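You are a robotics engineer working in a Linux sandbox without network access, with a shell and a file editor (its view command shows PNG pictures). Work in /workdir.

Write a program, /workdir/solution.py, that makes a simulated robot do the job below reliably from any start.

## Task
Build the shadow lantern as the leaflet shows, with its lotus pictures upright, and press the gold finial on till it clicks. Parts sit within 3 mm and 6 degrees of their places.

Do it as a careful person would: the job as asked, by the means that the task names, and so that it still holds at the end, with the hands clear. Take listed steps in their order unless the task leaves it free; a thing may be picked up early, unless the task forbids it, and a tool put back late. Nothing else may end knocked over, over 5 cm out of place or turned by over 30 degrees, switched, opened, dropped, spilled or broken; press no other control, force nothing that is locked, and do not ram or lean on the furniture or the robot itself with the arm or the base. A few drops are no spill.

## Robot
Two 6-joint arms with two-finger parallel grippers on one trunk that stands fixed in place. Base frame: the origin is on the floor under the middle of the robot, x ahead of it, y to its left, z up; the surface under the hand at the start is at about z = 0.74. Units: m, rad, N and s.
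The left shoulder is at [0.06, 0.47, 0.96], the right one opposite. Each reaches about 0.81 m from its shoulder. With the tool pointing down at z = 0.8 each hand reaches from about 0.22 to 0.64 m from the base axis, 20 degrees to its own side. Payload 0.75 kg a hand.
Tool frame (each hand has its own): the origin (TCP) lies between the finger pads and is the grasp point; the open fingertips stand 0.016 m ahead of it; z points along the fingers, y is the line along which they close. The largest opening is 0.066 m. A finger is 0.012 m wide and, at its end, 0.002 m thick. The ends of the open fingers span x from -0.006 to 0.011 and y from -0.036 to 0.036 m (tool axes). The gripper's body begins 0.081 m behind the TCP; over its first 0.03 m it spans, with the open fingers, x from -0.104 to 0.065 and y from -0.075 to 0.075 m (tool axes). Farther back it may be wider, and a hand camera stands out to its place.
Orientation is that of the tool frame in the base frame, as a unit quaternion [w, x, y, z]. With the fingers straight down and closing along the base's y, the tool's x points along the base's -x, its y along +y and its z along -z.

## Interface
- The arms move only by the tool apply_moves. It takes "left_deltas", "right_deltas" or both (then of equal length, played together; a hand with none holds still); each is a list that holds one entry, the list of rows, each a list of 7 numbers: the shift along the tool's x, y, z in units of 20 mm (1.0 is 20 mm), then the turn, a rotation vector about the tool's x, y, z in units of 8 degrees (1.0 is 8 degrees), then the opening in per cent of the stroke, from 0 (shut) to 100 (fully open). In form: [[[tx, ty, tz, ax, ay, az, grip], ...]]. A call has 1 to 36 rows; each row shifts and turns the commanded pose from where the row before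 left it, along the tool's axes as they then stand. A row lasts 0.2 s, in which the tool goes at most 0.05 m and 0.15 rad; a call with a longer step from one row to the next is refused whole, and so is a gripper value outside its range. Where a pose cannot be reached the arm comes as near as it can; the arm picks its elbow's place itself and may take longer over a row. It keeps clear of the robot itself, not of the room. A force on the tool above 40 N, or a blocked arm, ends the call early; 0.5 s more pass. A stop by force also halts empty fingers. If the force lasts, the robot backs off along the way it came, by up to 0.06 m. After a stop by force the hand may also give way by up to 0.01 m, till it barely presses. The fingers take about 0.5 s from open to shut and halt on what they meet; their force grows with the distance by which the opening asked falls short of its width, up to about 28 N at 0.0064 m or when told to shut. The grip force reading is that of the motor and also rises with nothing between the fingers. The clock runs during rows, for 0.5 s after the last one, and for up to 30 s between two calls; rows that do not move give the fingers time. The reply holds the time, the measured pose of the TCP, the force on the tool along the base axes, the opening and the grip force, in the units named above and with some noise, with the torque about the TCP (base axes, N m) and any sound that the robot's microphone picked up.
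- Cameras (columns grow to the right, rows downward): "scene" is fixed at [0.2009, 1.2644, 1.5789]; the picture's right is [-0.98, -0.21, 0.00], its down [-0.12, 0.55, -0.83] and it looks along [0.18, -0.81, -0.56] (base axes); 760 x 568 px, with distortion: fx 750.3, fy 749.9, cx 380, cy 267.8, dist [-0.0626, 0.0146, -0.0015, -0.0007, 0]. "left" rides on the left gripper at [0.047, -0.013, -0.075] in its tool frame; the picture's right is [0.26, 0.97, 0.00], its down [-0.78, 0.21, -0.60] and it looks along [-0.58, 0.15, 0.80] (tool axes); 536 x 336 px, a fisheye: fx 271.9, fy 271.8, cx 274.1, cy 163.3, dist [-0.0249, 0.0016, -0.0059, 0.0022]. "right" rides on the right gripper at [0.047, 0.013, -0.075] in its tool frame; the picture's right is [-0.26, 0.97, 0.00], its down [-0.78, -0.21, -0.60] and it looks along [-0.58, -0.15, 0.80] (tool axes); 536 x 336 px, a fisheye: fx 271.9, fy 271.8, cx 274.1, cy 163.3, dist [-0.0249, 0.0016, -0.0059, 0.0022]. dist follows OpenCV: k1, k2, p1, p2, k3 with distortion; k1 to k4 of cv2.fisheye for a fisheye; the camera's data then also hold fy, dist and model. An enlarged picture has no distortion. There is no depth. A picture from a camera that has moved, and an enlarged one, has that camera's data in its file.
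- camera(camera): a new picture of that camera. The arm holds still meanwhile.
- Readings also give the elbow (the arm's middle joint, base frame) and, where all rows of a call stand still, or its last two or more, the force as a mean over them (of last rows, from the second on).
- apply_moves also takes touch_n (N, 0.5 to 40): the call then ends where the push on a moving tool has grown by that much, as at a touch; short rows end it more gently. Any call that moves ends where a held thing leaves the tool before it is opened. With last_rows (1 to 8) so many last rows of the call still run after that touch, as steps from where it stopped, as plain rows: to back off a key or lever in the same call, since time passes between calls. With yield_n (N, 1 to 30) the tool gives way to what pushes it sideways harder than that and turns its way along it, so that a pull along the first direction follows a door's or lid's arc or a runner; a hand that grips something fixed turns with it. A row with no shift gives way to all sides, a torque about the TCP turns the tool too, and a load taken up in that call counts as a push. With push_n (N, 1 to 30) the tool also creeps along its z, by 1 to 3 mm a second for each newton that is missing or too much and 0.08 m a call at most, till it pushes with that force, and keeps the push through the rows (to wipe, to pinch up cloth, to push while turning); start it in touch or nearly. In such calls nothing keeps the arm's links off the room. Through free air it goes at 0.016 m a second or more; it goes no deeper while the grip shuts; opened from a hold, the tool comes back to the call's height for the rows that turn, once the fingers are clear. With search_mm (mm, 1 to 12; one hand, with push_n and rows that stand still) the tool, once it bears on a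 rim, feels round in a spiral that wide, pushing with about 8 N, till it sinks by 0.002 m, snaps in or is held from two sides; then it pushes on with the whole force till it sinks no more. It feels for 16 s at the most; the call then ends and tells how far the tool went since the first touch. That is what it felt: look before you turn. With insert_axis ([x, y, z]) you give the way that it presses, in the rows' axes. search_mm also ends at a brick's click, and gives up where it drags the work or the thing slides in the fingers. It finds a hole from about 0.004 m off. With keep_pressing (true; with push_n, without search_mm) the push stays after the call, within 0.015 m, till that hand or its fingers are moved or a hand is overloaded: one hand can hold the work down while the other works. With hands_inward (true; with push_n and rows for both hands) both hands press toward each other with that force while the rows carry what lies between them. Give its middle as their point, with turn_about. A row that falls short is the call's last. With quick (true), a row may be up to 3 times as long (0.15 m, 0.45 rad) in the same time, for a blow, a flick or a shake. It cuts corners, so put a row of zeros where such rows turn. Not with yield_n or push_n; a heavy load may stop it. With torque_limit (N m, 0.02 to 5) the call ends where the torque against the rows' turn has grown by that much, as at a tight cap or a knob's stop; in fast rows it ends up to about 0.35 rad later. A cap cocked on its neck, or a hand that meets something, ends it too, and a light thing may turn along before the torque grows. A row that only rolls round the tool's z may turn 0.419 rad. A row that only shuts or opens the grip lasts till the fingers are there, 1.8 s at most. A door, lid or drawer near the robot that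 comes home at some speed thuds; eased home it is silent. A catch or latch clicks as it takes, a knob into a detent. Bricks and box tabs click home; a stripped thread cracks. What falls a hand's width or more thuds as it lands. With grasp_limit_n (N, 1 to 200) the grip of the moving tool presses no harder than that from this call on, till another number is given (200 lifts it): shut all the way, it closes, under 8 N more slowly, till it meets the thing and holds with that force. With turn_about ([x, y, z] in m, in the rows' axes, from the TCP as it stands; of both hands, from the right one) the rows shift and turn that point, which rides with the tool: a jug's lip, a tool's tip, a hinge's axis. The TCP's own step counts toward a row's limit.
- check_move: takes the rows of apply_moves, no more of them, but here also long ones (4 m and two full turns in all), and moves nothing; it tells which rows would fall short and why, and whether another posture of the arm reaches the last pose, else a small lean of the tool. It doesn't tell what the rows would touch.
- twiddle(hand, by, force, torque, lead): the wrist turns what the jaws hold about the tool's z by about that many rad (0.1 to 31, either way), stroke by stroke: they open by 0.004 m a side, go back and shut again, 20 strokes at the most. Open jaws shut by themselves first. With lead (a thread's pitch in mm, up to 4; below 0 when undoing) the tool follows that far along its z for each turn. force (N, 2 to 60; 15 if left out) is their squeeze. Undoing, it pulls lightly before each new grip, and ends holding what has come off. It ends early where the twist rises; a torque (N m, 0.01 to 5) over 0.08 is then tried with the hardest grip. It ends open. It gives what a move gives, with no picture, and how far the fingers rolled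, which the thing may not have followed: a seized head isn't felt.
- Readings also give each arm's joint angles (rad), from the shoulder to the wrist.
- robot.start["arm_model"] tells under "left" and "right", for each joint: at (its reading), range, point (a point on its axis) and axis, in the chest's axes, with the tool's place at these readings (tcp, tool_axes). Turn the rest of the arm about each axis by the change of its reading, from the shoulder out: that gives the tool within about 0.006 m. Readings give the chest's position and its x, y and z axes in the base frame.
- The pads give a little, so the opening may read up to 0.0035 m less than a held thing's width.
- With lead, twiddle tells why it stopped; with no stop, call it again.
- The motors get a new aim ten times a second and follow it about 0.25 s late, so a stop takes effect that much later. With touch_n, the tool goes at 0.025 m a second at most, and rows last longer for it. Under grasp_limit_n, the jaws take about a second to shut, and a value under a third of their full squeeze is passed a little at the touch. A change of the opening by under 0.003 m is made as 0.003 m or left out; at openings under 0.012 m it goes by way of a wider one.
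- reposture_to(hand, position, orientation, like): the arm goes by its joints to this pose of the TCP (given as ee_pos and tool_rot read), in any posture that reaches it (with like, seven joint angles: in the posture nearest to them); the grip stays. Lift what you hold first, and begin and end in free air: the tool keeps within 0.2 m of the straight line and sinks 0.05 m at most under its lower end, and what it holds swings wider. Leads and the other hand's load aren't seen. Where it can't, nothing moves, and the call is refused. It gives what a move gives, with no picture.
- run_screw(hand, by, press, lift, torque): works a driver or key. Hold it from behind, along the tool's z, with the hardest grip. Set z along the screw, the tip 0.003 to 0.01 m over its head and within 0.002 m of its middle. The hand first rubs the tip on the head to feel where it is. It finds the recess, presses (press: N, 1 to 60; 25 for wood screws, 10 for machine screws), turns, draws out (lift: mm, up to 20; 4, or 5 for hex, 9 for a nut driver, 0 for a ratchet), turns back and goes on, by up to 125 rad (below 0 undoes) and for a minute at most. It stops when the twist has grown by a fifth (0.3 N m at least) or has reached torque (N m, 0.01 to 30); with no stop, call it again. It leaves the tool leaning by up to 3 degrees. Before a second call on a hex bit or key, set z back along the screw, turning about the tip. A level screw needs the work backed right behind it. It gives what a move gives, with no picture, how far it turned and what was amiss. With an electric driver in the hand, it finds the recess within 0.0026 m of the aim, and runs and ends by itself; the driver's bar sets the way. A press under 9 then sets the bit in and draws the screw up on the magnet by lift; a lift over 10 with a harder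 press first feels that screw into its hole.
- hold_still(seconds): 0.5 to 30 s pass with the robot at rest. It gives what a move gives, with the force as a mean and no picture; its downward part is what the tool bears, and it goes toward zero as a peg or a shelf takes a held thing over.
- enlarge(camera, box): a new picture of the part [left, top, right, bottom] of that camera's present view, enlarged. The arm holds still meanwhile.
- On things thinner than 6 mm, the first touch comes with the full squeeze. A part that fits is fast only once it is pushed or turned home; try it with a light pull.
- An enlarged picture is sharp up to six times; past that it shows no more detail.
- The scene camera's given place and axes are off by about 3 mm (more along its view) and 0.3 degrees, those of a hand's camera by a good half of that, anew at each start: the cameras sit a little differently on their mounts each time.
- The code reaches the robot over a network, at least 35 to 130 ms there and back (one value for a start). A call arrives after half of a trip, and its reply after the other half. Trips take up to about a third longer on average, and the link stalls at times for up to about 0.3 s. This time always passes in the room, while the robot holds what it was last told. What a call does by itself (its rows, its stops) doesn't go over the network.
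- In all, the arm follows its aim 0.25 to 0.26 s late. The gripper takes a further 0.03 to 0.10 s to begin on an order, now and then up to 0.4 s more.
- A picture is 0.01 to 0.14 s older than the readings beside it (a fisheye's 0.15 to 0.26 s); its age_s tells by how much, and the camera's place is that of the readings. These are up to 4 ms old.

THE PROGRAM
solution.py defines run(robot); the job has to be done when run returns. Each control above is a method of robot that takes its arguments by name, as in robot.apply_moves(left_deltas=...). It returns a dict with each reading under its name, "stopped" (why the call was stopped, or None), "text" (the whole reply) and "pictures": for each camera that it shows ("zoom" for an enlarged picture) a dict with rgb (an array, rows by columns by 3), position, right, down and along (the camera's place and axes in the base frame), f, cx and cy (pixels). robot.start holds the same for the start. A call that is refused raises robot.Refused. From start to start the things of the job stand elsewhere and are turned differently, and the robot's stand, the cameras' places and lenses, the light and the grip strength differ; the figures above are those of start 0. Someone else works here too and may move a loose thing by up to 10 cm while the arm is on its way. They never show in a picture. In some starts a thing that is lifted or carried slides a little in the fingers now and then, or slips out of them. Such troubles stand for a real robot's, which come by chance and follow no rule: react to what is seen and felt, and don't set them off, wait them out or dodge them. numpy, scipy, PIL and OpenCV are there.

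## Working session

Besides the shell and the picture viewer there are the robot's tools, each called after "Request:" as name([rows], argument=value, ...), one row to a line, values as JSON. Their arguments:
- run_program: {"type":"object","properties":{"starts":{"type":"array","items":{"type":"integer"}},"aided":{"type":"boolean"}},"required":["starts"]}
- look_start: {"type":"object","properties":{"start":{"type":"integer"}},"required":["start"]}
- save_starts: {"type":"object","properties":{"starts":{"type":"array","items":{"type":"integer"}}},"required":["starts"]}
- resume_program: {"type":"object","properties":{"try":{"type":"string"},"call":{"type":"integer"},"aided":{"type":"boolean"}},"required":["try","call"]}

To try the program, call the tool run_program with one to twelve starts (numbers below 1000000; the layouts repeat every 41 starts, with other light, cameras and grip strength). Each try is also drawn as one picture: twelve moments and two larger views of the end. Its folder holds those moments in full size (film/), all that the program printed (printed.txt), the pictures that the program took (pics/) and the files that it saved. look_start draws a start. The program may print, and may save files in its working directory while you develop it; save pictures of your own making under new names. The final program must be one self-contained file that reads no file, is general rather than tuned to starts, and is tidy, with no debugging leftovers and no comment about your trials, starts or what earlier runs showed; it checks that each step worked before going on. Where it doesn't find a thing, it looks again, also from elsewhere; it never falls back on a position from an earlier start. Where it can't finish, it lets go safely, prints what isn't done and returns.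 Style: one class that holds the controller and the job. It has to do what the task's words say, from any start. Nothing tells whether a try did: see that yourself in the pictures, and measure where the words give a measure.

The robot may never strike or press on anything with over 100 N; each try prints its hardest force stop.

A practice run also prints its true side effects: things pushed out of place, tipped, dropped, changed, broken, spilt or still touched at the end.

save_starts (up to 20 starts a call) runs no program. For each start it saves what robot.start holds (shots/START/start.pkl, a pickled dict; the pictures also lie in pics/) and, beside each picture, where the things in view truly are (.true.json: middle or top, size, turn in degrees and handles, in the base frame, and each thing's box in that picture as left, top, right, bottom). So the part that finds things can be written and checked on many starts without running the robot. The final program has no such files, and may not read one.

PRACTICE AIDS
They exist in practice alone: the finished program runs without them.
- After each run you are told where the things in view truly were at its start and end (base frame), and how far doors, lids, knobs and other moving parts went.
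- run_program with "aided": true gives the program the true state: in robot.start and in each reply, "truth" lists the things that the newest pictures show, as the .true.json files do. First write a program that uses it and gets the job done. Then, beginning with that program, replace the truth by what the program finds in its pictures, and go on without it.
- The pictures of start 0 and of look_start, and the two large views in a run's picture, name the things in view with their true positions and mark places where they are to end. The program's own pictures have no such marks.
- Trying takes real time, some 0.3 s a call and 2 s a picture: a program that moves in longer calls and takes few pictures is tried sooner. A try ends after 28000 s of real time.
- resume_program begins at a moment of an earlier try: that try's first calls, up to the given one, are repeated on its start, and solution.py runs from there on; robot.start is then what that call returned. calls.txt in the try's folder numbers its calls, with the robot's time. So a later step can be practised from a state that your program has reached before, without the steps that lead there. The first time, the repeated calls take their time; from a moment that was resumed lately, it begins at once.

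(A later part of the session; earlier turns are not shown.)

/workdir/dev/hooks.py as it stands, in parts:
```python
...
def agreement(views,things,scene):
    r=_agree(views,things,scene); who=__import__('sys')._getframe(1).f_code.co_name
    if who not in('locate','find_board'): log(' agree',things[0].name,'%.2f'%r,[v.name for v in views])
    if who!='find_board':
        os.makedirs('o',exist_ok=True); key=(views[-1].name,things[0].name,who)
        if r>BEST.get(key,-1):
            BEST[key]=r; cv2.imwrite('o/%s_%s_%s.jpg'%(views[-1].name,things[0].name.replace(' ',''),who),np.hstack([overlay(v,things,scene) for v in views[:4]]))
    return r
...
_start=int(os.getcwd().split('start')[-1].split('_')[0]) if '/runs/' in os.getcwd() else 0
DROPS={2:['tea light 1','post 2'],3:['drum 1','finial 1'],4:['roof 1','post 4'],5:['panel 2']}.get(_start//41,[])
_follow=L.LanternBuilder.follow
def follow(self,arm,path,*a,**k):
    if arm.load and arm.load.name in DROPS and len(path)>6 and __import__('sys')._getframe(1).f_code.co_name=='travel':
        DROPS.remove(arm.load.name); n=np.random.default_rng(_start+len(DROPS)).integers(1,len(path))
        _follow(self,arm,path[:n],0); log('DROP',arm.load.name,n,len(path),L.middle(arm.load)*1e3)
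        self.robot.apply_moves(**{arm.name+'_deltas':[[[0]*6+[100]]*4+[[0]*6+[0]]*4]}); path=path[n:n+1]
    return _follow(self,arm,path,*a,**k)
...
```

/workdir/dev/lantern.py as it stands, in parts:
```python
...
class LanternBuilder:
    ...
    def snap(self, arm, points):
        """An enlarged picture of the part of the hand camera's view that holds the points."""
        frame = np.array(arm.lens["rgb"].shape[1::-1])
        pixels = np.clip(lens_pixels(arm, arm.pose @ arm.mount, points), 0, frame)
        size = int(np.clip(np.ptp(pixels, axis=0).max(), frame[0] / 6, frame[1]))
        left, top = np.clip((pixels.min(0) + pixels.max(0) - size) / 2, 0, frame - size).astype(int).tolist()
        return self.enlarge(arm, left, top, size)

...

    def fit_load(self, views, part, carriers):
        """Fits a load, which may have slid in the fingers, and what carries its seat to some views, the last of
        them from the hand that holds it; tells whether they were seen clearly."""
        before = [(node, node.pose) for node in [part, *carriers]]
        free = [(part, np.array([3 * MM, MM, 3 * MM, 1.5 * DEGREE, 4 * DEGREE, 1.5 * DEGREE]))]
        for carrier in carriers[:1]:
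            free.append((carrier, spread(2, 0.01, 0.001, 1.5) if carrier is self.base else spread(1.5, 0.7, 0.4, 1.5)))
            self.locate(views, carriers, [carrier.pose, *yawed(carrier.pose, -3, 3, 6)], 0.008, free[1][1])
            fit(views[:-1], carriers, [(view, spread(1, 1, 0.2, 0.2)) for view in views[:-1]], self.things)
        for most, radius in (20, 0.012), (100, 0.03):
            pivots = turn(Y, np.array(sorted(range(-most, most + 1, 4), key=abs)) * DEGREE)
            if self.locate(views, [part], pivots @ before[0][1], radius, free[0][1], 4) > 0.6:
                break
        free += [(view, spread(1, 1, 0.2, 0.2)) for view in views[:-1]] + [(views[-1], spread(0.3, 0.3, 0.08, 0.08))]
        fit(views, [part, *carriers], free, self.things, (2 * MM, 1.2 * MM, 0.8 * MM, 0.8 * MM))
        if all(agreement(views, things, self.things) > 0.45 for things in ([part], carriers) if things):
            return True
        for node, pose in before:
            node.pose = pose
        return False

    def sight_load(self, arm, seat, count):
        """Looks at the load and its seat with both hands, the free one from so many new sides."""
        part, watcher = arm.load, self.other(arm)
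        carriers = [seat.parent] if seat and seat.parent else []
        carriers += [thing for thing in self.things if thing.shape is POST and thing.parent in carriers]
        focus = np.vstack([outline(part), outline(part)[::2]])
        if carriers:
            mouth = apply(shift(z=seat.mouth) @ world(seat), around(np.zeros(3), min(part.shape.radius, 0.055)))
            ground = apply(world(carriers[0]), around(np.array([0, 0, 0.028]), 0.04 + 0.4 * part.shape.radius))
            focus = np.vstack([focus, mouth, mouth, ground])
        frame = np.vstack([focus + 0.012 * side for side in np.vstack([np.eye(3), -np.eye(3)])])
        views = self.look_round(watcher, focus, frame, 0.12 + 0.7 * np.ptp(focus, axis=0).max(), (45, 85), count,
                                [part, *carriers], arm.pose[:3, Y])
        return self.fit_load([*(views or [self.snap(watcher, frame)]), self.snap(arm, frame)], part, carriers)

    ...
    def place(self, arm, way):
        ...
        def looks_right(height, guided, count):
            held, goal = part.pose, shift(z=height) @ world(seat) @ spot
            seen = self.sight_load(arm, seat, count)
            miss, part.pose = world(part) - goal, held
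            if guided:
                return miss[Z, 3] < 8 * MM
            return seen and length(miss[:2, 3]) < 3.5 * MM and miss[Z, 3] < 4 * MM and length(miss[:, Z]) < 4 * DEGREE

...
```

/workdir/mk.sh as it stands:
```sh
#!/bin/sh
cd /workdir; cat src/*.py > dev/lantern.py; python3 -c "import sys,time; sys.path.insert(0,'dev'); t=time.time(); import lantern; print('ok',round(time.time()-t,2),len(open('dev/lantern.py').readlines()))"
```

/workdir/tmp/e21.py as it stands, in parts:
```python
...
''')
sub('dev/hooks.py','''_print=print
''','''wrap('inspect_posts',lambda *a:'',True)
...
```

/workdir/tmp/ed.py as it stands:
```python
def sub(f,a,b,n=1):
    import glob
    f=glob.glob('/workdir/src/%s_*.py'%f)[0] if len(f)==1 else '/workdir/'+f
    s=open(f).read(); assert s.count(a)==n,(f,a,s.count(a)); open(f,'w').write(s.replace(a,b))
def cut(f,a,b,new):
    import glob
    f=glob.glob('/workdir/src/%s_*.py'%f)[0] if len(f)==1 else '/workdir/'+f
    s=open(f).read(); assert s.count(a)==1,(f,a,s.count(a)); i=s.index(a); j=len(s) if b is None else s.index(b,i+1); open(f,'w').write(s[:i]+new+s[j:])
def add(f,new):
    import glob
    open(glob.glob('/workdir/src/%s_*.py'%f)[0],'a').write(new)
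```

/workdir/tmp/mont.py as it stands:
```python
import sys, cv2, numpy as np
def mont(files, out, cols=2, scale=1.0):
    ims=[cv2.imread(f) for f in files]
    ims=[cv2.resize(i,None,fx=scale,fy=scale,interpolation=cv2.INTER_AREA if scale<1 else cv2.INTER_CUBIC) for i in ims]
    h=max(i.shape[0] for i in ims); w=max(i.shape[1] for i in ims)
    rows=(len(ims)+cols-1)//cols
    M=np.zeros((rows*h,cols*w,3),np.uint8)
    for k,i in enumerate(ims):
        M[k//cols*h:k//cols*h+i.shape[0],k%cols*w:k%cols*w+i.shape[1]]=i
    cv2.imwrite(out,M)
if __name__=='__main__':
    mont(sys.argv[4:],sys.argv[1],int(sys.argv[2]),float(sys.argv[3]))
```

```bash
cd /workdir && cat src/f_plan.py; grep -n -A22 "^ROOF" src/a_geometry.py
```

```text
    # Planning. Costs are infinite where a thing cannot be done.

    def hold_costs(self, arm, part, pose, tools, mouth=0.0, extra=()):
        """The cost of holding a part that is at a pose with the tool at each of some poses, reached from above.
        Poses like those of attempts that have just failed cost more."""
        flat = tools.reshape(-1, 4, 4)
        lifts = np.outer([0, 0.1, 0.4, 1], headroom(flat, part.shape, pose, mouth))
        postures = solve(arm, shift(z=lifts) @ flat)
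        costs = strain(postures).max(0) + np.ptp(postures[..., 3], axis=0) ** 2 + 0.4 * (1 + flat[:, Z, Z])
        costs += 5 * np.abs(flat[:, Z, Y])
        costs[costs > 8] = np.inf
        usable = np.isfinite(costs)
        _, fore, tool = links(arm, postures[:, usable].reshape(-1, 6))
        thickness = span(part.kind, inverse(pose) @ flat[0])
        hand, obstacles = gripper(thickness, opening(thickness, 3)), [*self.obstacles(part), *extra]
        gaps = np.minimum(clearance(hand, tool, obstacles, 0.012), clearance(FOREARM, fore, obstacles) - 0.015)
        gaps = np.minimum(gaps.reshape(4, -1).min(0), leeway(arm, hand, postures[0, usable]) + 2 * MM)
        costs[usable] += np.where(gaps > MM, 3 * ramp(gaps, 0.012, 0) ** 3, np.inf)
        for attempt in self.attempts:
            costs += 1.5 * ramp(length(difference(flat, attempt) * [10, 10, 10, 1, 1, 1]), 0.6, 0.2)
        return costs.reshape(tools.shape[:-2])

    def widest(self, arm, part, tool):
        """The opening that leaves the most slack round a part without coming too near to anything else."""
        widths = [opening(span(part.kind, inverse(world(part)) @ tool), slack) for slack in (8, 7, 6, 5, 4, 3)]
        gaps = [min(clearance(fingers(width, width), tool[None], self.obstacles(part), 3 * MM),
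                    leeway(arm, fingers(width, width), solve(arm, tool[None]))) for width in widths]
        return widths[np.argmax(np.round(gaps, 4))]

    def seating(self, arm, part, holds, seat):
        """For each hold, the least cost of putting the part on a seat, and the pose of the tool as it lets go."""
        drops = shift(z=np.array(part.kind.drops) * MM)
        tools = ((drops @ world(seat))[:, None] @ part.kind.turns).reshape(-1, 1, 4, 4) @ holds
        costs = self.hold_costs(arm, part, world(seat), tools, seat.mouth)
        costs += 0.4 * np.arange(len(drops)).repeat(len(part.kind.turns))[:, None]
        return costs.min(0), tools[costs.argmin(0), range(len(holds))]

    def via_hand(self, giver, part, holds, costs, seat):
        """The best way to pass a part to the other hand in the air."""
        taker, kind = self.other(giver), part.kind
        ends = np.tile(self.seating(taker, part, kind.grasps, seat)[0], len(kind.turns))
        takes = (kind.turns[:, None] @ kind.grasps).reshape(-1, 4, 4)[np.isfinite(ends)]
        backs = shift(z=np.array([0, -0.025, -0.05]))
        approaches = takes @ backs[:, None]
        taking = strain(solve(taker, MEETINGS[:, None, None] @ approaches)).max(1) + ends[np.isfinite(ends)]
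        obstacles = LOOSE_THINGS + self.obstacles(part)
        taking[clearance(part.shape, MEETINGS, obstacles) < 0.025] = np.inf
        hand, ways = gripper(kind.thickness, opening(kind.thickness, 8)), []
        for k in [k for k in np.argsort(costs)[:25] if np.isfinite(costs[k]) and len(takes)]:
            gaps = clearance(hand, approaches.reshape(-1, 4, 4), [body("giver", hand, holds[k])]).reshape(3, -1).min(0)
            giving = strain(solve(giver, MEETINGS[:, None] @ holds[k] @ backs)).max(1)
            totals = costs[k] + giving[:, None] + taking + np.where(gaps > 0.01, -30 * gaps, np.inf)
            ways += [(totals[m].min(), k, m, totals[m].argmin()) for m in np.argsort(totals.min(1))[:10]]
        for cost, k, m, t in [way for way in sorted(ways)[:60] if np.isfinite(way[0])]:
            _, fore, tool = links(giver, solve(giver, MEETINGS[[m]] @ holds[k]))
            _, other_fore, other_tool = links(taker, solve(taker, MEETINGS[[m]] @ takes[t]))
            gaps = [clearance(hand, tool, obstacles + [body("taker", FOREARM, other_fore[0])]),
                    clearance(hand, other_tool, obstacles + [body("giver", FOREARM, fore[0])]),
                    clearance(FOREARM, np.vstack([fore, other_fore]), obstacles)]
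            if np.hstack(gaps).min() > 0.025:
                return Record(cost=cost + 2, arm=giver, hold=k, seat=None, tool=tool[0], take=takes[t])
        return Record(cost=np.inf)

    def free_spots(self, part):
        """Poses in which a part can stand or lie on a flat, free piece of the table or of a board."""
        rotations = stances((0, 90)) if part.shape.radius < 0.03 else stances([0])
        poses = np.array([resting(part.shape, rotation, x, y, self.floor)
                          for x, y in product(np.arange(0.26, 0.56, 0.04), np.arange(-0.3, 0.42, 0.04))
                          if np.ptp(self.floor(around([x, y, 0], part.shape.radius))) == 0
                          for rotation in rotations])
        others = [thing for thing in self.things if thing is not part and thing.shape is not BOARD]
        return poses[clearance(part.shape, poses, others, 0.04) > 0.035]

    def via_table(self, giver, part, holds, costs, seat):
        """The best way to put a part down on the table and take it anew."""
        kind, spots = part.kind, self.free_spots(part)
        later = [] if seat.ready else [body("lantern", LANTERN, self.base.pose)]

        def rough(arm, grasps, costs):
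            usable = np.isfinite(costs)
            tools = spots[:, None, None] @ (kind.turns[::2, None] @ grasps[usable])
            slopes = np.where(tools[..., Z, Z] < -0.6, 1 + tools[..., Z, Z], np.inf)
            return (strain(solve(arm, tools)) + slopes + costs[usable]).min((1, 2), initial=np.inf)

        ends = [(arm, self.seating(arm, part, kind.grasps, seat)[0]) for arm in self.arms]
        guesses = rough(giver, holds, costs) + np.min([rough(arm, kind.grasps, end) for arm, end in ends], axis=0)
        guesses += 3 * ramp(clearance(part.shape, spots, later, 0.12), 0.12, 0.05)
        ways = [Record(cost=np.inf)]
        while len(ways) < 9 and np.isfinite(guesses).any():
            spot = spots[guesses.argmin()]
            guesses[(length((spots - spot)[:, :3, 3]) < 0.06) & (length((spots - spot)[:, :3, Z]) < 0.7)] = np.inf
            stand = Record(name="stand", pose=spot, parent=None, mouth=0.0)
            firsts, tools = self.seating(giver, part, holds, stand)
            retakes = spot @ kind.turns[:, None] @ kind.grasps
            second = min((self.hold_costs(arm, part, spot, retakes, 0, later) + end).min() for arm, end in ends)
            k = (costs + firsts).argmin()
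            ways.append(Record(cost=costs[k] + firsts[k] + second + 2, arm=giver, hold=k, seat=stand, tool=tools[k]))
        return min(ways, key=lambda way: way.cost)

    def plan(self, part, seat, starts):
        """The best way to a seat from some starts, each an arm with holds on the part and their costs."""
        ways = [Record(cost=np.inf)]
        for arm, holds, costs in starts if seat.ready else ():
            ends, tools = self.seating(arm, part, holds, seat)
            k = (costs + ends).argmin()
            ways.append(Record(cost=costs[k] + ends[k], arm=arm, hold=k, seat=seat, tool=tools[k]))
        if min(way.cost for way in ways) > 4.5:
            relay = self.via_hand if part.kind.slender else self.via_table
            ways += [relay(arm, part, holds, costs, seat) for arm, holds, costs in starts if np.isfinite(costs).any()]
        best = min(ways, key=lambda way: way.cost)
        if not np.isfinite(best.cost):
            raise RuntimeError(f"there is no way to bring the {part.name} to its place")
        return best

    def way_out(self, part):
        """How far a part has to rise to be clear of all that stands close round it."""
        rises = np.arange(0, 0.15, 0.01)
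        gaps = clearance(part.shape, shift(z=rises) @ world(part), self.obstacles(part))
        return rises[gaps < 4 * MM].max(initial=0)

    def pick_options(self, part, extra=()):
        """The holds on a resting part, the poses of the tool for them, and what they cost with each arm."""
        options = []
        for holds in part.kind.grasps, *part.kind.makeshifts:
            tools = (world(part) @ part.kind.turns)[:, None] @ holds
            costs = np.array([self.hold_costs(arm, part, world(part), tools, self.way_out(part), extra)
                              for arm in self.arms])
            options.insert(0, Record(holds=holds, tools=tools, costs=costs))
            if costs.min() < 2.5:
                break
        return min(options, key=lambda option: option.costs.min())

    def plan_pick(self, part, seat):
        """The arm and the pose of its tool with which to pick up a part."""
        options = self.pick_options(part)
        starts = [(arm, options.holds, costs.min(0)) for arm, costs in zip(self.arms, options.costs)]
        way = self.plan(part, seat, starts)
        return way.arm, options.tools[options.costs[self.arms.index(way.arm), :, way.hold].argmin(), way.hold]

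    def will_be_hemmed_in(self, part):
        """Whether the finished lantern would make it much harder to pick up a part."""
        now, later = (self.pick_options(part, extra).costs.min()
                      for extra in ([], [body("lantern", LANTERN, self.base.pose)]))
        return later > max(now + 0.5, 2)

    def is_screened(self, part, board, stretch):
        """Whether a part is hard to get at, but would be easy if a board were nearer by a stretch that is free."""
        now, before = self.pick_options(part).costs.min(), board.pose
        if now < 2.2 or stretch < 0.015:
            return False
        others = [thing for thing in self.things if not rides_on(thing, board)] + [PLATFORM]
        board.pose = before @ shift(y=-stretch)
        later = self.pick_options(part).costs.min()
        gaps = clearance(BOARD, np.array([before, board.pose]), others, 0.015)
        board.pose = before
        return later < now - 1 and gaps[1] > gaps[0] - 3 * MM
180:ROOF = model(solid(block(148, 148, 0, 6), RED), solid(square((92, 6), (26, 30)), RED),
181-             solid(lathe((11.5, 30), (11.5, 44)), RED),
182-             solid(lathe((3.6, 44), (3.6, 52), (2.6, 53), sides=12), WOOD),
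183-             holes=[circle(4.8, 6, *xy, 12) for xy in CORNERS])
184-FINIAL = model(solid(lathe((9, 0), (9, 10.4), sides=20), GOLD),
185-               solid(lathe((9, 10.4), (11, 15.8), (11, 24), (5.5, 31.4), (1.6, 34), sides=20), GOLD))
186-LANTERN = model(solid(block(126, 126, 27, 147.5)), solid(block(148, 148, 147.5, 163)),
187-                solid(square((92, 153.5), (23, 180), (23, 191))))
188-BOARD = model(solid(block(260, 300, 0, 10), WOOD))
189-POST_SLOTS = list(product((-90, -30, 30, 90), [105]))
190-POST_RACK = model(solid(block(215, 34, 10, 26, 0, 105)))
191-PANEL_SLOTS = list(product((-66, 66), (41, 111)))
192-PANEL_RACK = model(*[solid(block(80, 25, 10, 26, *xy)) for xy in PANEL_SLOTS])
193-LEAFLET = model(solid(np.vstack([block(420, 3, 0, 0, 0, -76), block(420, 3, 265, 265, 0, 76)]), WHITE),
194-                solid(np.vstack([block(400, 180, 0, 0, 0, 25), block(400, 1, 240, 240, 0, 70)])))
195-PLATFORM = body("platform", model(solid(block(600, 1250, 600, 835, -130), spacing=3000)))
196-FURNITURE = [body("table", model(solid(block(2000, 3000, 600, TABLE / MM, 500), spacing=3000))), PLATFORM,
197-             body("next table", model(solid(block(1000, 600, 600, 1020, 650, -940), spacing=3000))),
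198-             *[body("shoulder", model(solid(block(300, 180, 835, 1000, 0, y), spacing=30))) for y in (-470, 470)]]
199-UPPER_ARM = model(solid(block(130, 100, 0, 340, 25), spacing=25))
200-FOREARM = model(solid(block(80, 90, -40, 320), spacing=20))
201-PALM = [solid(block(64, 152, -108, -70, -6), spacing=8), solid(block(56, 60, -200, -108, -8), spacing=12),
202-        solid(block(75, 42, -136, -90, -75.5), spacing=10), solid(block(39, 50, -92, -78, 45.5), spacing=10)]
```

```bash
cd /workdir/tmp && cat > e24.py <<'E'
from ed import *
sub('g','''    def fit_load(self, views, part, carriers):
        """Fits a load, which may have slid in the fingers, and what carries its seat to some views, the last of
        them from the hand that holds it; tells whether they were seen clearly."""''','''    def fit_load(self, views, part, carriers, enough):
        """Fits a load, which may have slid in the fingers, and what carries its seat to some views, the last of
        them from the hand that holds it; tells whether the load was seen clearly and the carriers well enough."""''')
sub('g','''        if all(agreement(views, things, self.things) > 0.45 for things in ([part], carriers) if things):
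''','''        if all(agreement(views, things, self.things) > least
               for things, least in (([part], 0.45), (carriers, enough)) if things):
''')
sub('g','def sight_load(self, arm, seat, count):','def sight_load(self, arm, seat, count, enough=0.45):')
sub('g','self.snap(arm, frame)], part, carriers)','self.snap(arm, frame)], part, carriers, enough)')
sub('g','seen = self.sight_load(arm, seat, count)','seen = self.sight_load(arm, seat, count, 0.25)')
sub('dev/hooks.py',"5:['panel 2']}","5:['panel 2'],6:['roof 1']}")
sub('dev/hooks.py',"integers(1,len(path))\n","integers(1,len(path))\n        if _start//41==6: n=max(1,int(len(path)*(0.12+0.07*(_start%12))))\n")
E
python3 e24.py && cd .. && ./mk.sh
```

```text
ok 0.66 1805
```

Request:
run_program(starts=[252,253,254,255,256,257,258,259,260,261,262,263], aided=true)

```text
start 252: the program ran to its end; ended at 1772 s after 830 calls; force stops 0; side effects: none; picture: runs/050_start252/film.png
truly, at the start (base frame, m): lantern base middle [0.397, 0.174, 0.799], turned -91.0 degrees; lantern post middle [0.501, 0.534, 0.827], turned -97.0 degrees; lantern post middle [0.494, 0.474, 0.827], turned -97.0 degrees; lantern post middle [0.487, 0.415, 0.827], turned -97.0 degrees; lantern post middle [0.479, 0.355, 0.827], turned -97.0 degrees; lantern roof middle [0.363, 0.565, 0.776], turned -92.0 degrees; lotus panel middle [0.443, -0.024, 0.809], turned -90.0 degrees; lotus panel middle [0.443, -0.156, 0.809], turned -90.0 degrees; lotus panel middle [0.513, -0.024, 0.809], turned -90.0 degrees; lotus panel middle [0.513, -0.156, 0.809], turned -90.0 degrees; battery tea light middle [0.338, -0.252, 0.764], turned 31.0 degrees; battery tea light middle [0.503, -0.25, 0.764], turned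 -6.0 degrees; shadow drum middle [0.254, 0.033, 0.774], turned 95.0 degrees; lantern finial middle [0.56, 0.485, 0.751], turned 84.0 degrees; lantern post board middle [0.386, 0.457, 0.753], turned -97.0 degrees; lantern panel board middle [0.4, -0.09, 0.753], turned -90.0 degrees
truly, at the end (base frame, m): lantern base middle [0.397, 0.175, 0.799], turned -91.0 degrees; lantern post middle [0.343, 0.231, 0.825], turned -91.0 degrees; lantern post middle [0.341, 0.121, 0.825], turned 179.0 degrees; lantern post middle [0.451, 0.12, 0.825], turned -91.0 degrees; lantern post middle [0.453, 0.23, 0.825], turned -90.0 degrees; lantern roof middle [0.398, 0.176, 0.914], turned -91.0 degrees; lotus panel middle [0.398, 0.23, 0.827], turned -1.0 degrees; lotus panel middle [0.452, 0.175, 0.827], turned -91.0 degrees; lotus panel middle [0.342, 0.177, 0.827], turned -91.0 degrees; lotus panel middle [0.397, 0.121, 0.827], turned -1.0 degrees; battery tea light middle [0.397, 0.202, 0.771], turned -67.0 degrees; shadow drum middle [0.397, 0.176, 0.834], turned 97.0 degrees; lantern finial middle [0.398, 0.176, 0.949], turned 31.0 degrees; cake box leaflet middle [0.33, -0.651, 0.873], turned 0.0 degrees; lantern post board middle [0.386, 0.457, 0.753], turned -97.0 degrees
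Trying again, since the left arm was halted: the roof 1 has slipped out.
The lantern is built.

start 253: the program ran to its end; ended at 1723 s after 838 calls; force stops 0; side effects: none; picture: runs/050_start253/film.png
truly, at the start (base frame, m): lantern base middle [0.462, 0.0, 0.799], turned -86.0 degrees; lantern post middle [0.561, 0.368, 0.827], turned -90.0 degrees; lantern post middle [0.561, 0.308, 0.827], turned -90.0 degrees; lantern post middle [0.562, 0.248, 0.827], turned -90.0 degrees; lantern post middle [0.562, 0.188, 0.827], turned -90.0 degrees; lantern roof middle [0.388, 0.346, 0.776], turned -131.0 degrees; lotus panel middle [0.492, -0.22, 0.809], turned -90.0 degrees; lotus panel middle [0.492, -0.352, 0.809], turned -90.0 degrees; lotus panel middle [0.562, -0.22, 0.809], turned -90.0 degrees; lotus panel middle [0.562, -0.352, 0.809], turned -90.0 degrees; battery tea light middle [0.38, -0.115, 0.755], turned 180.0 degrees; battery tea light middle [0.397, -0.45, 0.764], turned -126.0 degrees; shadow drum middle [0.627, -0.311, 0.773], turned -159.0 degrees; lantern finial middle [0.454, 0.109, 0.751], turned 167.0 degrees; lantern panel board middle [0.449, -0.287, 0.753], turned -90.0 degrees; lantern post board middle [0.457, 0.278, 0.753], turned -90.0 degrees
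truly, at the end (base frame, m): lantern base middle [0.463, 0.001, 0.799], turned -86.0 degrees; lantern post middle [0.522, -0.05, 0.825], turned -86.0 degrees; lantern post middle [0.514, 0.06, 0.825], turned -176.0 degrees; lantern post middle [0.404, 0.052, 0.825], turned -176.0 degrees; lantern post middle [0.412, -0.058, 0.825], turned -176.0 degrees; lantern roof middle [0.463, 0.0, 0.914], turned 4.0 degrees; lotus panel middle [0.409, -0.003, 0.827], turned -86.0 degrees; lotus panel middle [0.518, 0.005, 0.827], turned -86.0 degrees; lotus panel middle [0.459, 0.055, 0.827], turned 4.0 degrees; lotus panel middle [0.467, -0.053, 0.827], turned -176.0 degrees; battery tea light middle [0.465, -0.026, 0.771], turned -20.0 degrees; battery tea light middle [0.461, 0.028, 0.771], turned -154.0 degrees; lantern finial middle [0.463, 0.0, 0.949], turned 84.0 degrees
Trying again, since the left arm was halted: the roof 1 has slipped out.
The lantern is built.

start 254: the program ran to its end; ended at 1593 s after 763 calls; force stops 0; side effects: none; picture: runs/050_start254/film.png
truly, at the start (base frame, m): lantern base middle [0.452, 0.006, 0.799], turned -102.0 degrees; lantern post middle [0.475, 0.427, 0.827], turned -91.0 degrees; lantern post middle [0.474, 0.367, 0.827], turned -91.0 degrees; lantern post middle [0.473, 0.307, 0.827], turned -91.0 degrees; lantern post middle [0.472, 0.247, 0.827], turned -91.0 degrees; lantern roof middle [0.324, 0.483, 0.775], turned -40.0 degrees; lotus panel middle [0.443, -0.174, 0.809], turned -90.0 degrees; lotus panel middle [0.443, -0.306, 0.809], turned -90.0 degrees; lotus panel middle [0.513, -0.174, 0.809], turned -90.0 degrees; lotus panel middle [0.513, -0.306, 0.809], turned -90.0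 degrees; battery tea light middle [0.595, -0.307, 0.764], turned 83.0 degrees; battery tea light middle [0.354, -0.402, 0.764], turned 4.0 degrees; shadow drum middle [0.288, -0.099, 0.776], turned -133.0 degrees; lantern finial middle [0.361, 0.132, 0.751], turned -110.0 degrees; lantern panel board middle [0.4, -0.24, 0.753], turned -90.0 degrees; lantern post board middle [0.369, 0.338, 0.753], turned -91.0 degrees
truly, at the end (base frame, m): lantern base middle [0.453, 0.006, 0.799], turned -102.0 degrees; lantern post middle [0.519, 0.048, 0.826], turned -13.0 degrees; lantern post middle [0.495, -0.059, 0.825], turned -13.0 degrees; lantern post middle [0.387, -0.036, 0.825], turned -102.0 degrees; lantern post middle [0.411, 0.072, 0.825], turned -103.0 degrees; lantern roof middle [0.453, 0.007, 0.915], turned 77.0 degrees; lotus panel middle [0.442, -0.047, 0.827], turned 167.0 degrees; lotus panel middle [0.507, -0.005, 0.827], turned 77.0 degrees; lotus panel middle [0.399, 0.018, 0.827], turned -102.0 degrees; shadow drum middle [0.453, 0.007, 0.834], turned -172.0 degrees; lantern finial middle [0.453, 0.007, 0.949], turned 18.0 degrees; lantern post board middle [0.369, 0.338, 0.753], turned -91.0 degrees
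Trying again, since the left arm was halted: the roof 1 has slipped out.
The lantern is built.

start 255: the program ran to its end; ended at 1743 s after 824 calls; force stops 0; side effects: none; picture: runs/050_start255/film.png
truly, at the start (base frame, m): lantern base middle [0.511, 0.105, 0.799], turned -90.0 degrees; lantern post middle [0.549, 0.451, 0.827], turned -93.0 degrees; lantern post middle [0.545, 0.391, 0.827], turned -93.0 degrees; lantern post middle [0.542, 0.332, 0.827], turned -93.0 degrees; lantern post middle [0.539, 0.272, 0.827], turned -93.0 degrees; lantern roof middle [0.393, 0.513, 0.775], turned -176.0 degrees; lotus panel middle [0.493, -0.124, 0.809], turned -90.0 degrees; lotus panel middle [0.493, -0.256, 0.809], turned -90.0 degrees; lotus panel middle [0.563, -0.124, 0.809], turned -90.0 degrees; lotus panel middle [0.563, -0.256, 0.809], turned -90.0 degrees; battery tea light middle [0.522, -0.032, 0.764], turned 49.0 degrees; battery tea light middle [0.51, -0.368, 0.764], turned -77.0 degrees; shadow drum middle [0.318, 0.095, 0.768], turned 65.0 degrees; lantern finial middle [0.438, 0.275, 0.761], turned 67.0 degrees; lantern panel board middle [0.45, -0.19, 0.753], turned -90.0 degrees; lantern post board middle [0.439, 0.367, 0.753], turned -93.0 degrees
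truly, at the end (base frame, m): lantern base middle [0.511, 0.105, 0.799], turned -90.0 degrees; lantern post middle [0.567, 0.05, 0.825], turned 0.0 degrees; lantern post middle [0.566, 0.16, 0.825], turned 0.0 degrees; lantern post middle [0.457, 0.049, 0.825], turned -179.0 degrees; lantern post middle [0.456, 0.159, 0.825], turned -90.0 degrees; lantern roof middle [0.51, 0.104, 0.914], turned 90.0 degrees; lotus panel middle [0.511, 0.16, 0.827], turned 0.0 degrees; lotus panel middle [0.566, 0.105, 0.827], turned -89.0 degrees; lotus panel middle [0.456, 0.104, 0.827], turned -89.0 degrees; lotus panel middle [0.512, 0.05, 0.827], turned 0.0 degrees; battery tea light middle [0.512, 0.077, 0.771], turned -150.0 degrees; shadow drum middle [0.511, 0.104, 0.834], turned 113.0 degrees; lantern finial middle [0.51, 0.104, 0.949], turned 77.0 degrees; cake box leaflet middle [0.38, -0.751, 0.873], turned 0.0 degrees; lantern post board middle [0.439, 0.367, 0.753], turned -93.0 degrees
Trying again, since the left arm was halted: the roof 1 has slipped out.
The lantern is built.

start 256: the program ran to its end; ended at 1996 s after 940 calls; force stops 0; side effects: none; picture: runs/050_start256/film.png
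truly, at the start (base frame, m): lantern base middle [0.461, 0.169, 0.799], turned -91.0 degrees; lantern post middle [0.488, 0.551, 0.827], turned -88.0 degrees; lantern post middle [0.489, 0.491, 0.827], turned -88.0 degrees; lantern post middle [0.491, 0.432, 0.827], turned -88.0 degrees; lantern post middle [0.493, 0.372, 0.827], turned -88.0 degrees; lantern roof middle [0.359, 0.506, 0.776], turned -62.0 degrees; lotus panel middle [0.443, -0.024, 0.809], turned -90.0 degrees; lotus panel middle [0.443, -0.156, 0.809], turned -90.0 degrees; lotus panel middle [0.513, -0.024, 0.809], turned -90.0 degrees; lotus panel middle [0.513, -0.156, 0.809], turned -90.0 degrees; battery tea light middle [0.378, -0.251, 0.764], turned 176.0 degrees; battery tea light middle [0.401, 0.076, 0.762], turned -7.0 degrees; shadow drum middle [0.272, -0.093, 0.778], turned -156.0 degrees; lantern finial middle [0.266, 0.287, 0.751], turned -127.0 degrees; lantern panel board middle [0.4, -0.09, 0.753], turned -90.0 degrees; lantern post board middle [0.385, 0.459, 0.753], turned -88.0 degrees
truly, at the end (base frame, m): lantern base middle [0.458, 0.17, 0.799], turned -92.0 degrees; lantern post middle [0.401, 0.117, 0.825], turned -92.0 degrees; lantern post middle [0.511, 0.113, 0.825], turned -92.0 degrees; lantern post middle [0.515, 0.223, 0.825], turned -92.0 degrees; lantern post middle [0.405, 0.227, 0.825], turned -92.0 degrees; lantern roof middle [0.459, 0.17, 0.914], turned -92.0 degrees; lotus panel middle [0.46, 0.224, 0.827], turned -2.0 degrees; lotus panel middle [0.513, 0.167, 0.827], turned -92.0 degrees; lotus panel middle [0.403, 0.171, 0.827], turned -92.0 degrees; lotus panel middle [0.456, 0.114, 0.827], turned -2.0 degrees; battery tea light middle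 [0.459, 0.198, 0.771], turned -157.0 degrees; lantern finial middle [0.459, 0.17, 0.949], turned 114.0 degrees; cake box leaflet middle [0.33, -0.651, 0.873], turned 0.0 degrees; lantern post board middle [0.385, 0.459, 0.753], turned -88.0 degrees
Trying again, since the tea light 2 does not go into its place.
Trying again, since the left arm was halted: the roof 1 has slipped out.
The lantern is built.

start 257: the program ran to its end; ended at 1624 s after 783 calls; force stops 0; side effects: none; picture: runs/050_start257/film.png
truly, at the start (base frame, m): lantern base middle [0.437, -0.001, 0.799], turned -93.0 degrees; lantern post middle [0.491, 0.393, 0.827], turned -89.0 degrees; lantern post middle [0.493, 0.333, 0.827], turned -89.0 degrees; lantern post middle [0.494, 0.273, 0.827], turned -89.0 degrees; lantern post middle [0.495, 0.213, 0.827], turned -89.0 degrees; lantern roof middle [0.369, 0.426, 0.776], turned -16.0 degrees; lotus panel middle [0.442, -0.19, 0.809], turned -94.0 degrees; lotus panel middle [0.432, -0.322, 0.809], turned -94.0 degrees; lotus panel middle [0.512, -0.196, 0.809], turned -94.0 degrees; lotus panel middle [0.502, -0.327, 0.809], turned -94.0 degrees; battery tea light middle [0.332, -0.416, 0.755], turned -7.0 degrees; battery tea light middle [0.244, -0.066, 0.755], turned 14.0 degrees; shadow drum middle [0.372, -0.156, 0.778], turned 95.0 degrees; lantern finial middle [0.253, 0.131, 0.751], turned -20.0 degrees; lantern panel board middle [0.394, -0.253, 0.753], turned -94.0 degrees; lantern post board middle [0.388, 0.301, 0.753], turned -89.0 degrees
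truly, at the end (base frame, m): lantern base middle [0.436, 0.0, 0.799], turned -93.0 degrees; lantern post middle [0.495, 0.052, 0.825], turned -4.0 degrees; lantern post middle [0.488, -0.058, 0.825], turned -3.0 degrees; lantern post middle [0.385, 0.058, 0.825], turned 177.0 degrees; lantern post middle [0.378, -0.052, 0.825], turned 176.0 degrees; lantern roof middle [0.436, 0.001, 0.914], turned 177.0 degrees; lotus panel middle [0.44, 0.055, 0.827], turned -3.0 degrees; lotus panel middle [0.491, -0.003, 0.827], turned -93.0 degrees; lotus panel middle [0.433, -0.055, 0.827], turned 176.0 degrees; lotus panel middle [0.382, 0.004, 0.827], turned -93.0 degrees; battery tea light middle [0.438, 0.027, 0.771], turned 98.0 degrees; battery tea light middle [0.434, -0.027, 0.771], turned 114.0 degrees; shadow drum middle [0.436, 0.0, 0.834], turned 151.0 degrees; lantern finial middle [0.436, 0.001, 0.949], turned -157.0 degrees; lantern post board middle [0.388, 0.301, 0.753], turned -89.0 degrees
Trying again, since the left arm was halted: the roof 1 has slipped out.
The lantern is built.

start 258: the program ran to its end; ended at 1853 s after 885 calls; force stops 0; side effects: none; picture: runs/050_start258/film.png
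truly, at the start (base frame, m): lantern base middle [0.388, 0.127, 0.799], turned -84.0 degrees; lantern post middle [0.456, 0.477, 0.827], turned -91.0 degrees; lantern post middle [0.456, 0.417, 0.827], turned -91.0 degrees; lantern post middle [0.455, 0.357, 0.827], turned -91.0 degrees; lantern post middle [0.454, 0.297, 0.827], turned -91.0 degrees; lantern roof middle [0.269, 0.487, 0.776], turned 94.0 degrees; lotus panel middle [0.388, -0.048, 0.809], turned -91.0 degrees; lotus panel middle [0.386, -0.18, 0.809], turned -91.0 degrees; lotus panel middle [0.458, -0.05, 0.809], turned -91.0 degrees; lotus panel middle [0.456, -0.182, 0.809], turned -91.0 degrees; battery tea light middle [0.232, 0.05, 0.755], turned -1.0 degrees; battery tea light middle [0.538, -0.149, 0.755], turned 87.0 degrees; shadow drum middle [0.229, -0.052, 0.778], turned -78.0 degrees; lantern finial middle [0.336, 0.313, 0.761], turned -108.0 degrees; lantern panel board middle [0.344, -0.114, 0.753], turned -91.0 degrees; lantern post board middle [0.35, 0.388, 0.753], turned -91.0 degrees
truly, at the end (base frame, m): lantern base middle [0.388, 0.125, 0.799], turned -85.0 degrees; lantern post middle [0.448, 0.075, 0.825], turned -175.0 degrees; lantern post middle [0.338, 0.065, 0.825], turned -175.0 degrees; lantern post middle [0.438, 0.185, 0.825], turned -85.0 degrees; lantern post middle [0.328, 0.175, 0.825], turned -175.0 degrees; lantern roof middle [0.387, 0.125, 0.914], turned 6.0 degrees; lotus panel middle [0.334, 0.12, 0.827], turned -85.0 degrees; lotus panel middle [0.393, 0.07, 0.827], turned -175.0 degrees; lotus panel middle [0.383, 0.179, 0.827], turned 5.0 degrees; lotus panel middle [0.443, 0.129, 0.827], turned -85.0 degrees; battery tea light middle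 [0.391, 0.098, 0.771], turned -163.0 degrees; battery tea light middle [0.386, 0.151, 0.771], turned -67.0 degrees; shadow drum middle [0.388, 0.125, 0.834], turned -101.0 degrees; lantern finial middle [0.387, 0.125, 0.949], turned -174.0 degrees; cake box leaflet middle [0.28, -0.701, 0.873], turned 0.0 degrees; lantern post board middle [0.35, 0.388, 0.753], turned -91.0 degrees
Trying again, since the left arm was halted: the roof 1 has slipped out.
The lantern is built.

start 259: the program ran to its end; ended at 1847 s after 921 calls; force stops 0; side effects: none; picture: runs/050_start259/film.png
truly, at the start (base frame, m): lantern base middle [0.493, 0.073, 0.799], turned -99.0 degrees; lantern post middle [0.524, 0.445, 0.827], turned -87.0 degrees; lantern post middle [0.526, 0.385, 0.827], turned -87.0 degrees; lantern post middle [0.529, 0.325, 0.827], turned -87.0 degrees; lantern post middle [0.532, 0.265, 0.827], turned -87.0 degrees; lantern roof middle [0.416, 0.444, 0.776], turned -83.0 degrees; lotus panel middle [0.485, -0.107, 0.809], turned -86.0 degrees; lotus panel middle [0.494, -0.239, 0.809], turned -86.0 degrees; lotus panel middle [0.555, -0.103, 0.809], turned -86.0 degrees; lotus panel middle [0.564, -0.234, 0.809], turned -86.0 degrees; battery tea light middle [0.321, -0.024, 0.755], turned -175.0 degrees; battery tea light middle [0.316, -0.335, 0.764], turned 165.0 degrees; shadow drum middle [0.308, 0.05, 0.768], turned 90.0 degrees; lantern finial middle [0.305, 0.231, 0.761], turned 136.0 degrees; lantern panel board middle [0.447, -0.176, 0.753], turned -86.0 degrees; lantern post board middle [0.423, 0.35, 0.753], turned -87.0 degrees
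truly, at the end (base frame, m): lantern base middle [0.491, 0.073, 0.799], turned -98.0 degrees; lantern post middle [0.538, 0.011, 0.825], turned -8.0 degrees; lantern post middle [0.553, 0.12, 0.825], turned -8.0 degrees; lantern post middle [0.429, 0.027, 0.825], turned -98.0 degrees; lantern post middle [0.445, 0.136, 0.825], turned -98.0 degrees; lantern roof middle [0.54, 0.223, 0.772], turned 168.0 degrees; lotus panel middle [0.498, 0.128, 0.827], turned -8.0 degrees; lotus panel middle [0.546, 0.066, 0.827], turned -98.0 degrees; lotus panel middle [0.436, 0.081, 0.827], turned -98.0 degrees; lotus panel middle [0.483, 0.019, 0.827], turned -7.0 degrees; battery tea light middle [0.494, 0.1, 0.772], turned -21.0 degrees; battery tea light middle [0.488, 0.046, 0.772], turned -41.0 degrees; shadow drum middle [0.491, 0.073, 0.834], turned 105.0 degrees; lantern finial middle [0.305, 0.231, 0.761], turned 136.0 degrees; lantern post board middle [0.423, 0.35, 0.753], turned -87.0 degrees; cake box leaflet middle [0.38, -0.751, 0.873], turned 0.0 degrees
Trying again, since the tea light 2 has been moved.
Trying again, since the left arm was halted: the roof 1 has slipped out.
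Giving up, since not everything was found on the table.
Not in place: roof, finial.

start 260: the program ran to its end; ended at 1775 s after 862 calls; force stops 0; side effects: none; picture: runs/050_start260/film.png
truly, at the start (base frame, m): lantern base middle [0.408, 0.057, 0.799], turned -88.0 degrees; lantern post middle [0.444, 0.391, 0.827], turned -93.0 degrees; lantern post middle [0.441, 0.331, 0.827], turned -93.0 degrees; lantern post middle [0.438, 0.271, 0.827], turned -93.0 degrees; lantern post middle [0.436, 0.211, 0.827], turned -93.0 degrees; lantern roof middle [0.294, 0.446, 0.776], turned -41.0 degrees; lotus panel middle [0.394, -0.173, 0.809], turned -96.0 degrees; lotus panel middle [0.379, -0.304, 0.809], turned -96.0 degrees; lotus panel middle [0.464, -0.18, 0.809], turned -96.0 degrees; lotus panel middle [0.449, -0.312, 0.809], turned -96.0 degrees; battery tea light middle [0.221, 0.026, 0.764], turned -30.0 degrees; battery tea light middle [0.223, -0.37, 0.764], turned -20.0 degrees; shadow drum middle [0.22, -0.141, 0.778], turned -25.0 degrees; lantern finial middle [0.202, -0.055, 0.751], turned -149.0 degrees; lantern panel board middle [0.344, -0.233, 0.753], turned -96.0 degrees; lantern post board middle [0.335, 0.306, 0.753], turned -93.0 degrees
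truly, at the end (base frame, m): lantern base middle [0.41, 0.057, 0.799], turned -88.0 degrees; lantern post middle [0.467, 0.004, 0.825], turned -88.0 degrees; lantern post middle [0.357, 0.0, 0.825], turned -178.0 degrees; lantern post middle [0.463, 0.114, 0.825], turned -88.0 degrees; lantern post middle [0.353, 0.11, 0.825], turned -178.0 degrees; lantern roof middle [0.493, 0.245, 0.772], turned -116.0 degrees; lotus panel middle [0.355, 0.055, 0.827], turned -88.0 degrees; lotus panel middle [0.412, 0.002, 0.827], turned 2.0 degrees; lotus panel middle [0.408, 0.112, 0.827], turned 2.0 degrees; lotus panel middle [0.465, 0.058, 0.827], turned -88.0 degrees; battery tea light middle [0.408, 0.084, 0.772], turned 56.0 degrees; shadow drum middle [0.411, 0.057, 0.834], turned -147.0 degrees; lantern finial middle [0.262, 0.26, 0.761], turned 120.0 degrees; lantern post board middle [0.335, 0.306, 0.753], turned -93.0 degrees
Trying again, since the left arm was halted: the roof 1 has slipped out.
Giving up, since not everything was found on the table.
Not in place: roof, finial.

start 261: the program ran to its end; ended at 2186 s after 1044 calls; force stops 0; side effects: none; picture: runs/050_start261/film.png
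truly, at the start (base frame, m): lantern base middle [0.5, 0.085, 0.799], turned -72.0 degrees; lantern post middle [0.557, 0.429, 0.827], turned -96.0 degrees; lantern post middle [0.551, 0.369, 0.827], turned -96.0 degrees; lantern post middle [0.546, 0.309, 0.827], turned -96.0 degrees; lantern post middle [0.54, 0.25, 0.827], turned -96.0 degrees; lantern roof middle [0.441, 0.435, 0.776], turned 7.0 degrees; lotus panel middle [0.473, -0.139, 0.809], turned -87.0 degrees; lotus panel middle [0.481, -0.271, 0.809], turned -87.0 degrees; lotus panel middle [0.543, -0.135, 0.809], turned -87.0 degrees; lotus panel middle [0.551, -0.266, 0.809], turned -87.0 degrees; battery tea light middle [0.627, -0.201, 0.755], turned -90.0 degrees; battery tea light middle [0.346, -0.385, 0.755], turned 9.0 degrees; shadow drum middle [0.38, -0.169, 0.778], turned -69.0 degrees; lantern finial middle [0.32, 0.131, 0.751], turned -109.0 degrees; lantern panel board middle [0.434, -0.207, 0.753], turned -87.0 degrees; lantern post board middle [0.444, 0.35, 0.753], turned -96.0 degrees
truly, at the end (base frame, m): lantern base middle [0.529, 0.092, 0.799], turned -73.0 degrees; lantern post middle [0.595, 0.055, 0.826], turned -73.0 degrees; lantern post middle [0.491, 0.023, 0.826], turned -73.0 degrees; lantern post middle [0.564, 0.161, 0.826], turned -163.0 degrees; lantern post middle [0.459, 0.128, 0.826], turned -163.0 degrees; lantern roof middle [0.634, 0.142, 0.819], turned 100.0 degrees; lotus panel middle [0.474, 0.074, 0.827], turned -74.0 degrees; lotus panel middle [0.543, 0.038, 0.829], turned -163.0 degrees; lotus panel middle [0.512, 0.144, 0.827], turned 17.0 degrees; lotus panel middle [0.58, 0.107, 0.827], turned -74.0 degrees; battery tea light middle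 [0.52, 0.118, 0.772], turned -159.0 degrees; battery tea light middle [0.537, 0.066, 0.772], turned -3.0 degrees; shadow drum middle [0.529, 0.092, 0.834], turned -116.0 degrees; lantern finial middle [0.32, 0.131, 0.751], turned -109.0 degrees; cake box leaflet middle [0.38, -0.751, 0.873], turned 0.0 degrees
truly, parts that move: red cake box left lid wing turns from 90 (shut) to 0 (open) degrees: 0 at the start, 0 to 0 on the way, 0 at the end
Trying again, since the tea light 1 was not seen clearly.
Trying again, since the left arm was halted: the roof 1 has slipped out.
Giving up, since not everything was found on the table.
Not in place: roof, finial.

start 262: the simulator could not run this start; take another

start 263: the program ran to its end; ended at 1827 s after 869 calls; force stops 0; side effects: none; picture: runs/050_start263/film.png
truly, at the start (base frame, m): lantern base middle [0.447, -0.043, 0.799], turned -67.0 degrees; lantern post middle [0.494, 0.316, 0.827], turned -87.0 degrees; lantern post middle [0.497, 0.256, 0.827], turned -87.0 degrees; lantern post middle [0.501, 0.196, 0.827], turned -87.0 degrees; lantern post middle [0.504, 0.136, 0.827], turned -87.0 degrees; lantern roof middle [0.333, 0.369, 0.775], turned 68.0 degrees; lotus panel middle [0.449, -0.258, 0.809], turned -93.0 degrees; lotus panel middle [0.443, -0.389, 0.809], turned -93.0 degrees; lotus panel middle [0.519, -0.261, 0.809], turned -93.0 degrees; lotus panel middle [0.513, -0.393, 0.809], turned -93.0 degrees; battery tea light middle [0.414, -0.388, 0.773], turned -6.0 degrees; battery tea light middle [0.592, -0.41, 0.755], turned -91.0 degrees; shadow drum middle [0.281, -0.177, 0.775], turned -72.0 degrees; lantern finial middle [0.243, -0.016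, 0.751], turned 152.0 degrees; lantern post board middle [0.394, 0.22, 0.753], turned -87.0 degrees; lantern panel board middle [0.403, -0.322, 0.753], turned -93.0 degrees
truly, at the end (base frame, m): lantern base middle [0.447, -0.043, 0.799], turned -67.0 degrees; lantern post middle [0.519, -0.072, 0.825], turned -67.0 degrees; lantern post middle [0.476, 0.029, 0.825], turned -157.0 degrees; lantern post middle [0.375, -0.014, 0.825], turned -157.0 degrees; lantern post middle [0.418, -0.115, 0.825], turned 113.0 degrees; lantern roof middle [0.448, -0.042, 0.914], turned -67.0 degrees; lotus panel middle [0.426, 0.008, 0.827], turned -157.0 degrees; lotus panel middle [0.498, -0.021, 0.827], turned -67.0 degrees; lotus panel middle [0.397, -0.065, 0.827], turned -67.0 degrees; lotus panel middle [0.469, -0.093, 0.827], turned -157.0 degrees; battery tea light middle [0.436, -0.018, 0.771], turned 149.0 degrees; shadow drum middle [0.447, -0.043, 0.834], turned -123.0 degrees; lantern finial middle [0.448, -0.042, 0.949], turned -130.0 degrees; lantern panel board middle [0.4, -0.321, 0.753], turned -93.0 degrees
Trying again, since the tea light 1 has been moved.
Trying again, since the left arm was halted: the roof 1 has slipped out.
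The lantern is built.
```

```bash
cd /workdir && for s in 252 253 254 255 256 257 258 259 260 261 263; do grep -h DROP runs/050_start$s/log.txt | cut -c1-100; done; ls runs/050_start259/film | tail -4; python3 tmp/mont.py tmp/m.png 2 0.9 $(for s in 259 260 261; do ls runs/050_start$s/film/* | tail -2; done)
```

```text
 2043 #724   DROP roof 1 2 20 [405.5 531.  877.1]
 1947 #708   DROP roof 1 5 30 [424.3 291.6 886.7]
 1873 #659   DROP roof 1 7 27 [381.9 353.1 915.9]
 2030 #714   DROP roof 1 7 22 [526.  302.1 960.4]
 2349 #830   DROP roof 1 6 16 [435.7 351.1 995.8]
 1907 #678   DROP roof 1 13 29 [528.4 325.1 932.5]
 2009 #738   DROP roof 1 9 18 [434.  331.2 972.8]
 2036 #739   DROP roof 1 14 24 [ 583.5  156.6 1042.3]
 1972 #670   DROP roof 1 17 25 [ 382.2  155.6 1017.8]
 2403 #854   DROP roof 1 18 24 [567.7 209.9 987.9]
 2116 #757   DROP roof 1 23 26 [456.1 -29.7 962.5]
08_1121s.png
09_1316s.png
10_1622s.png
11_1847s.png
```

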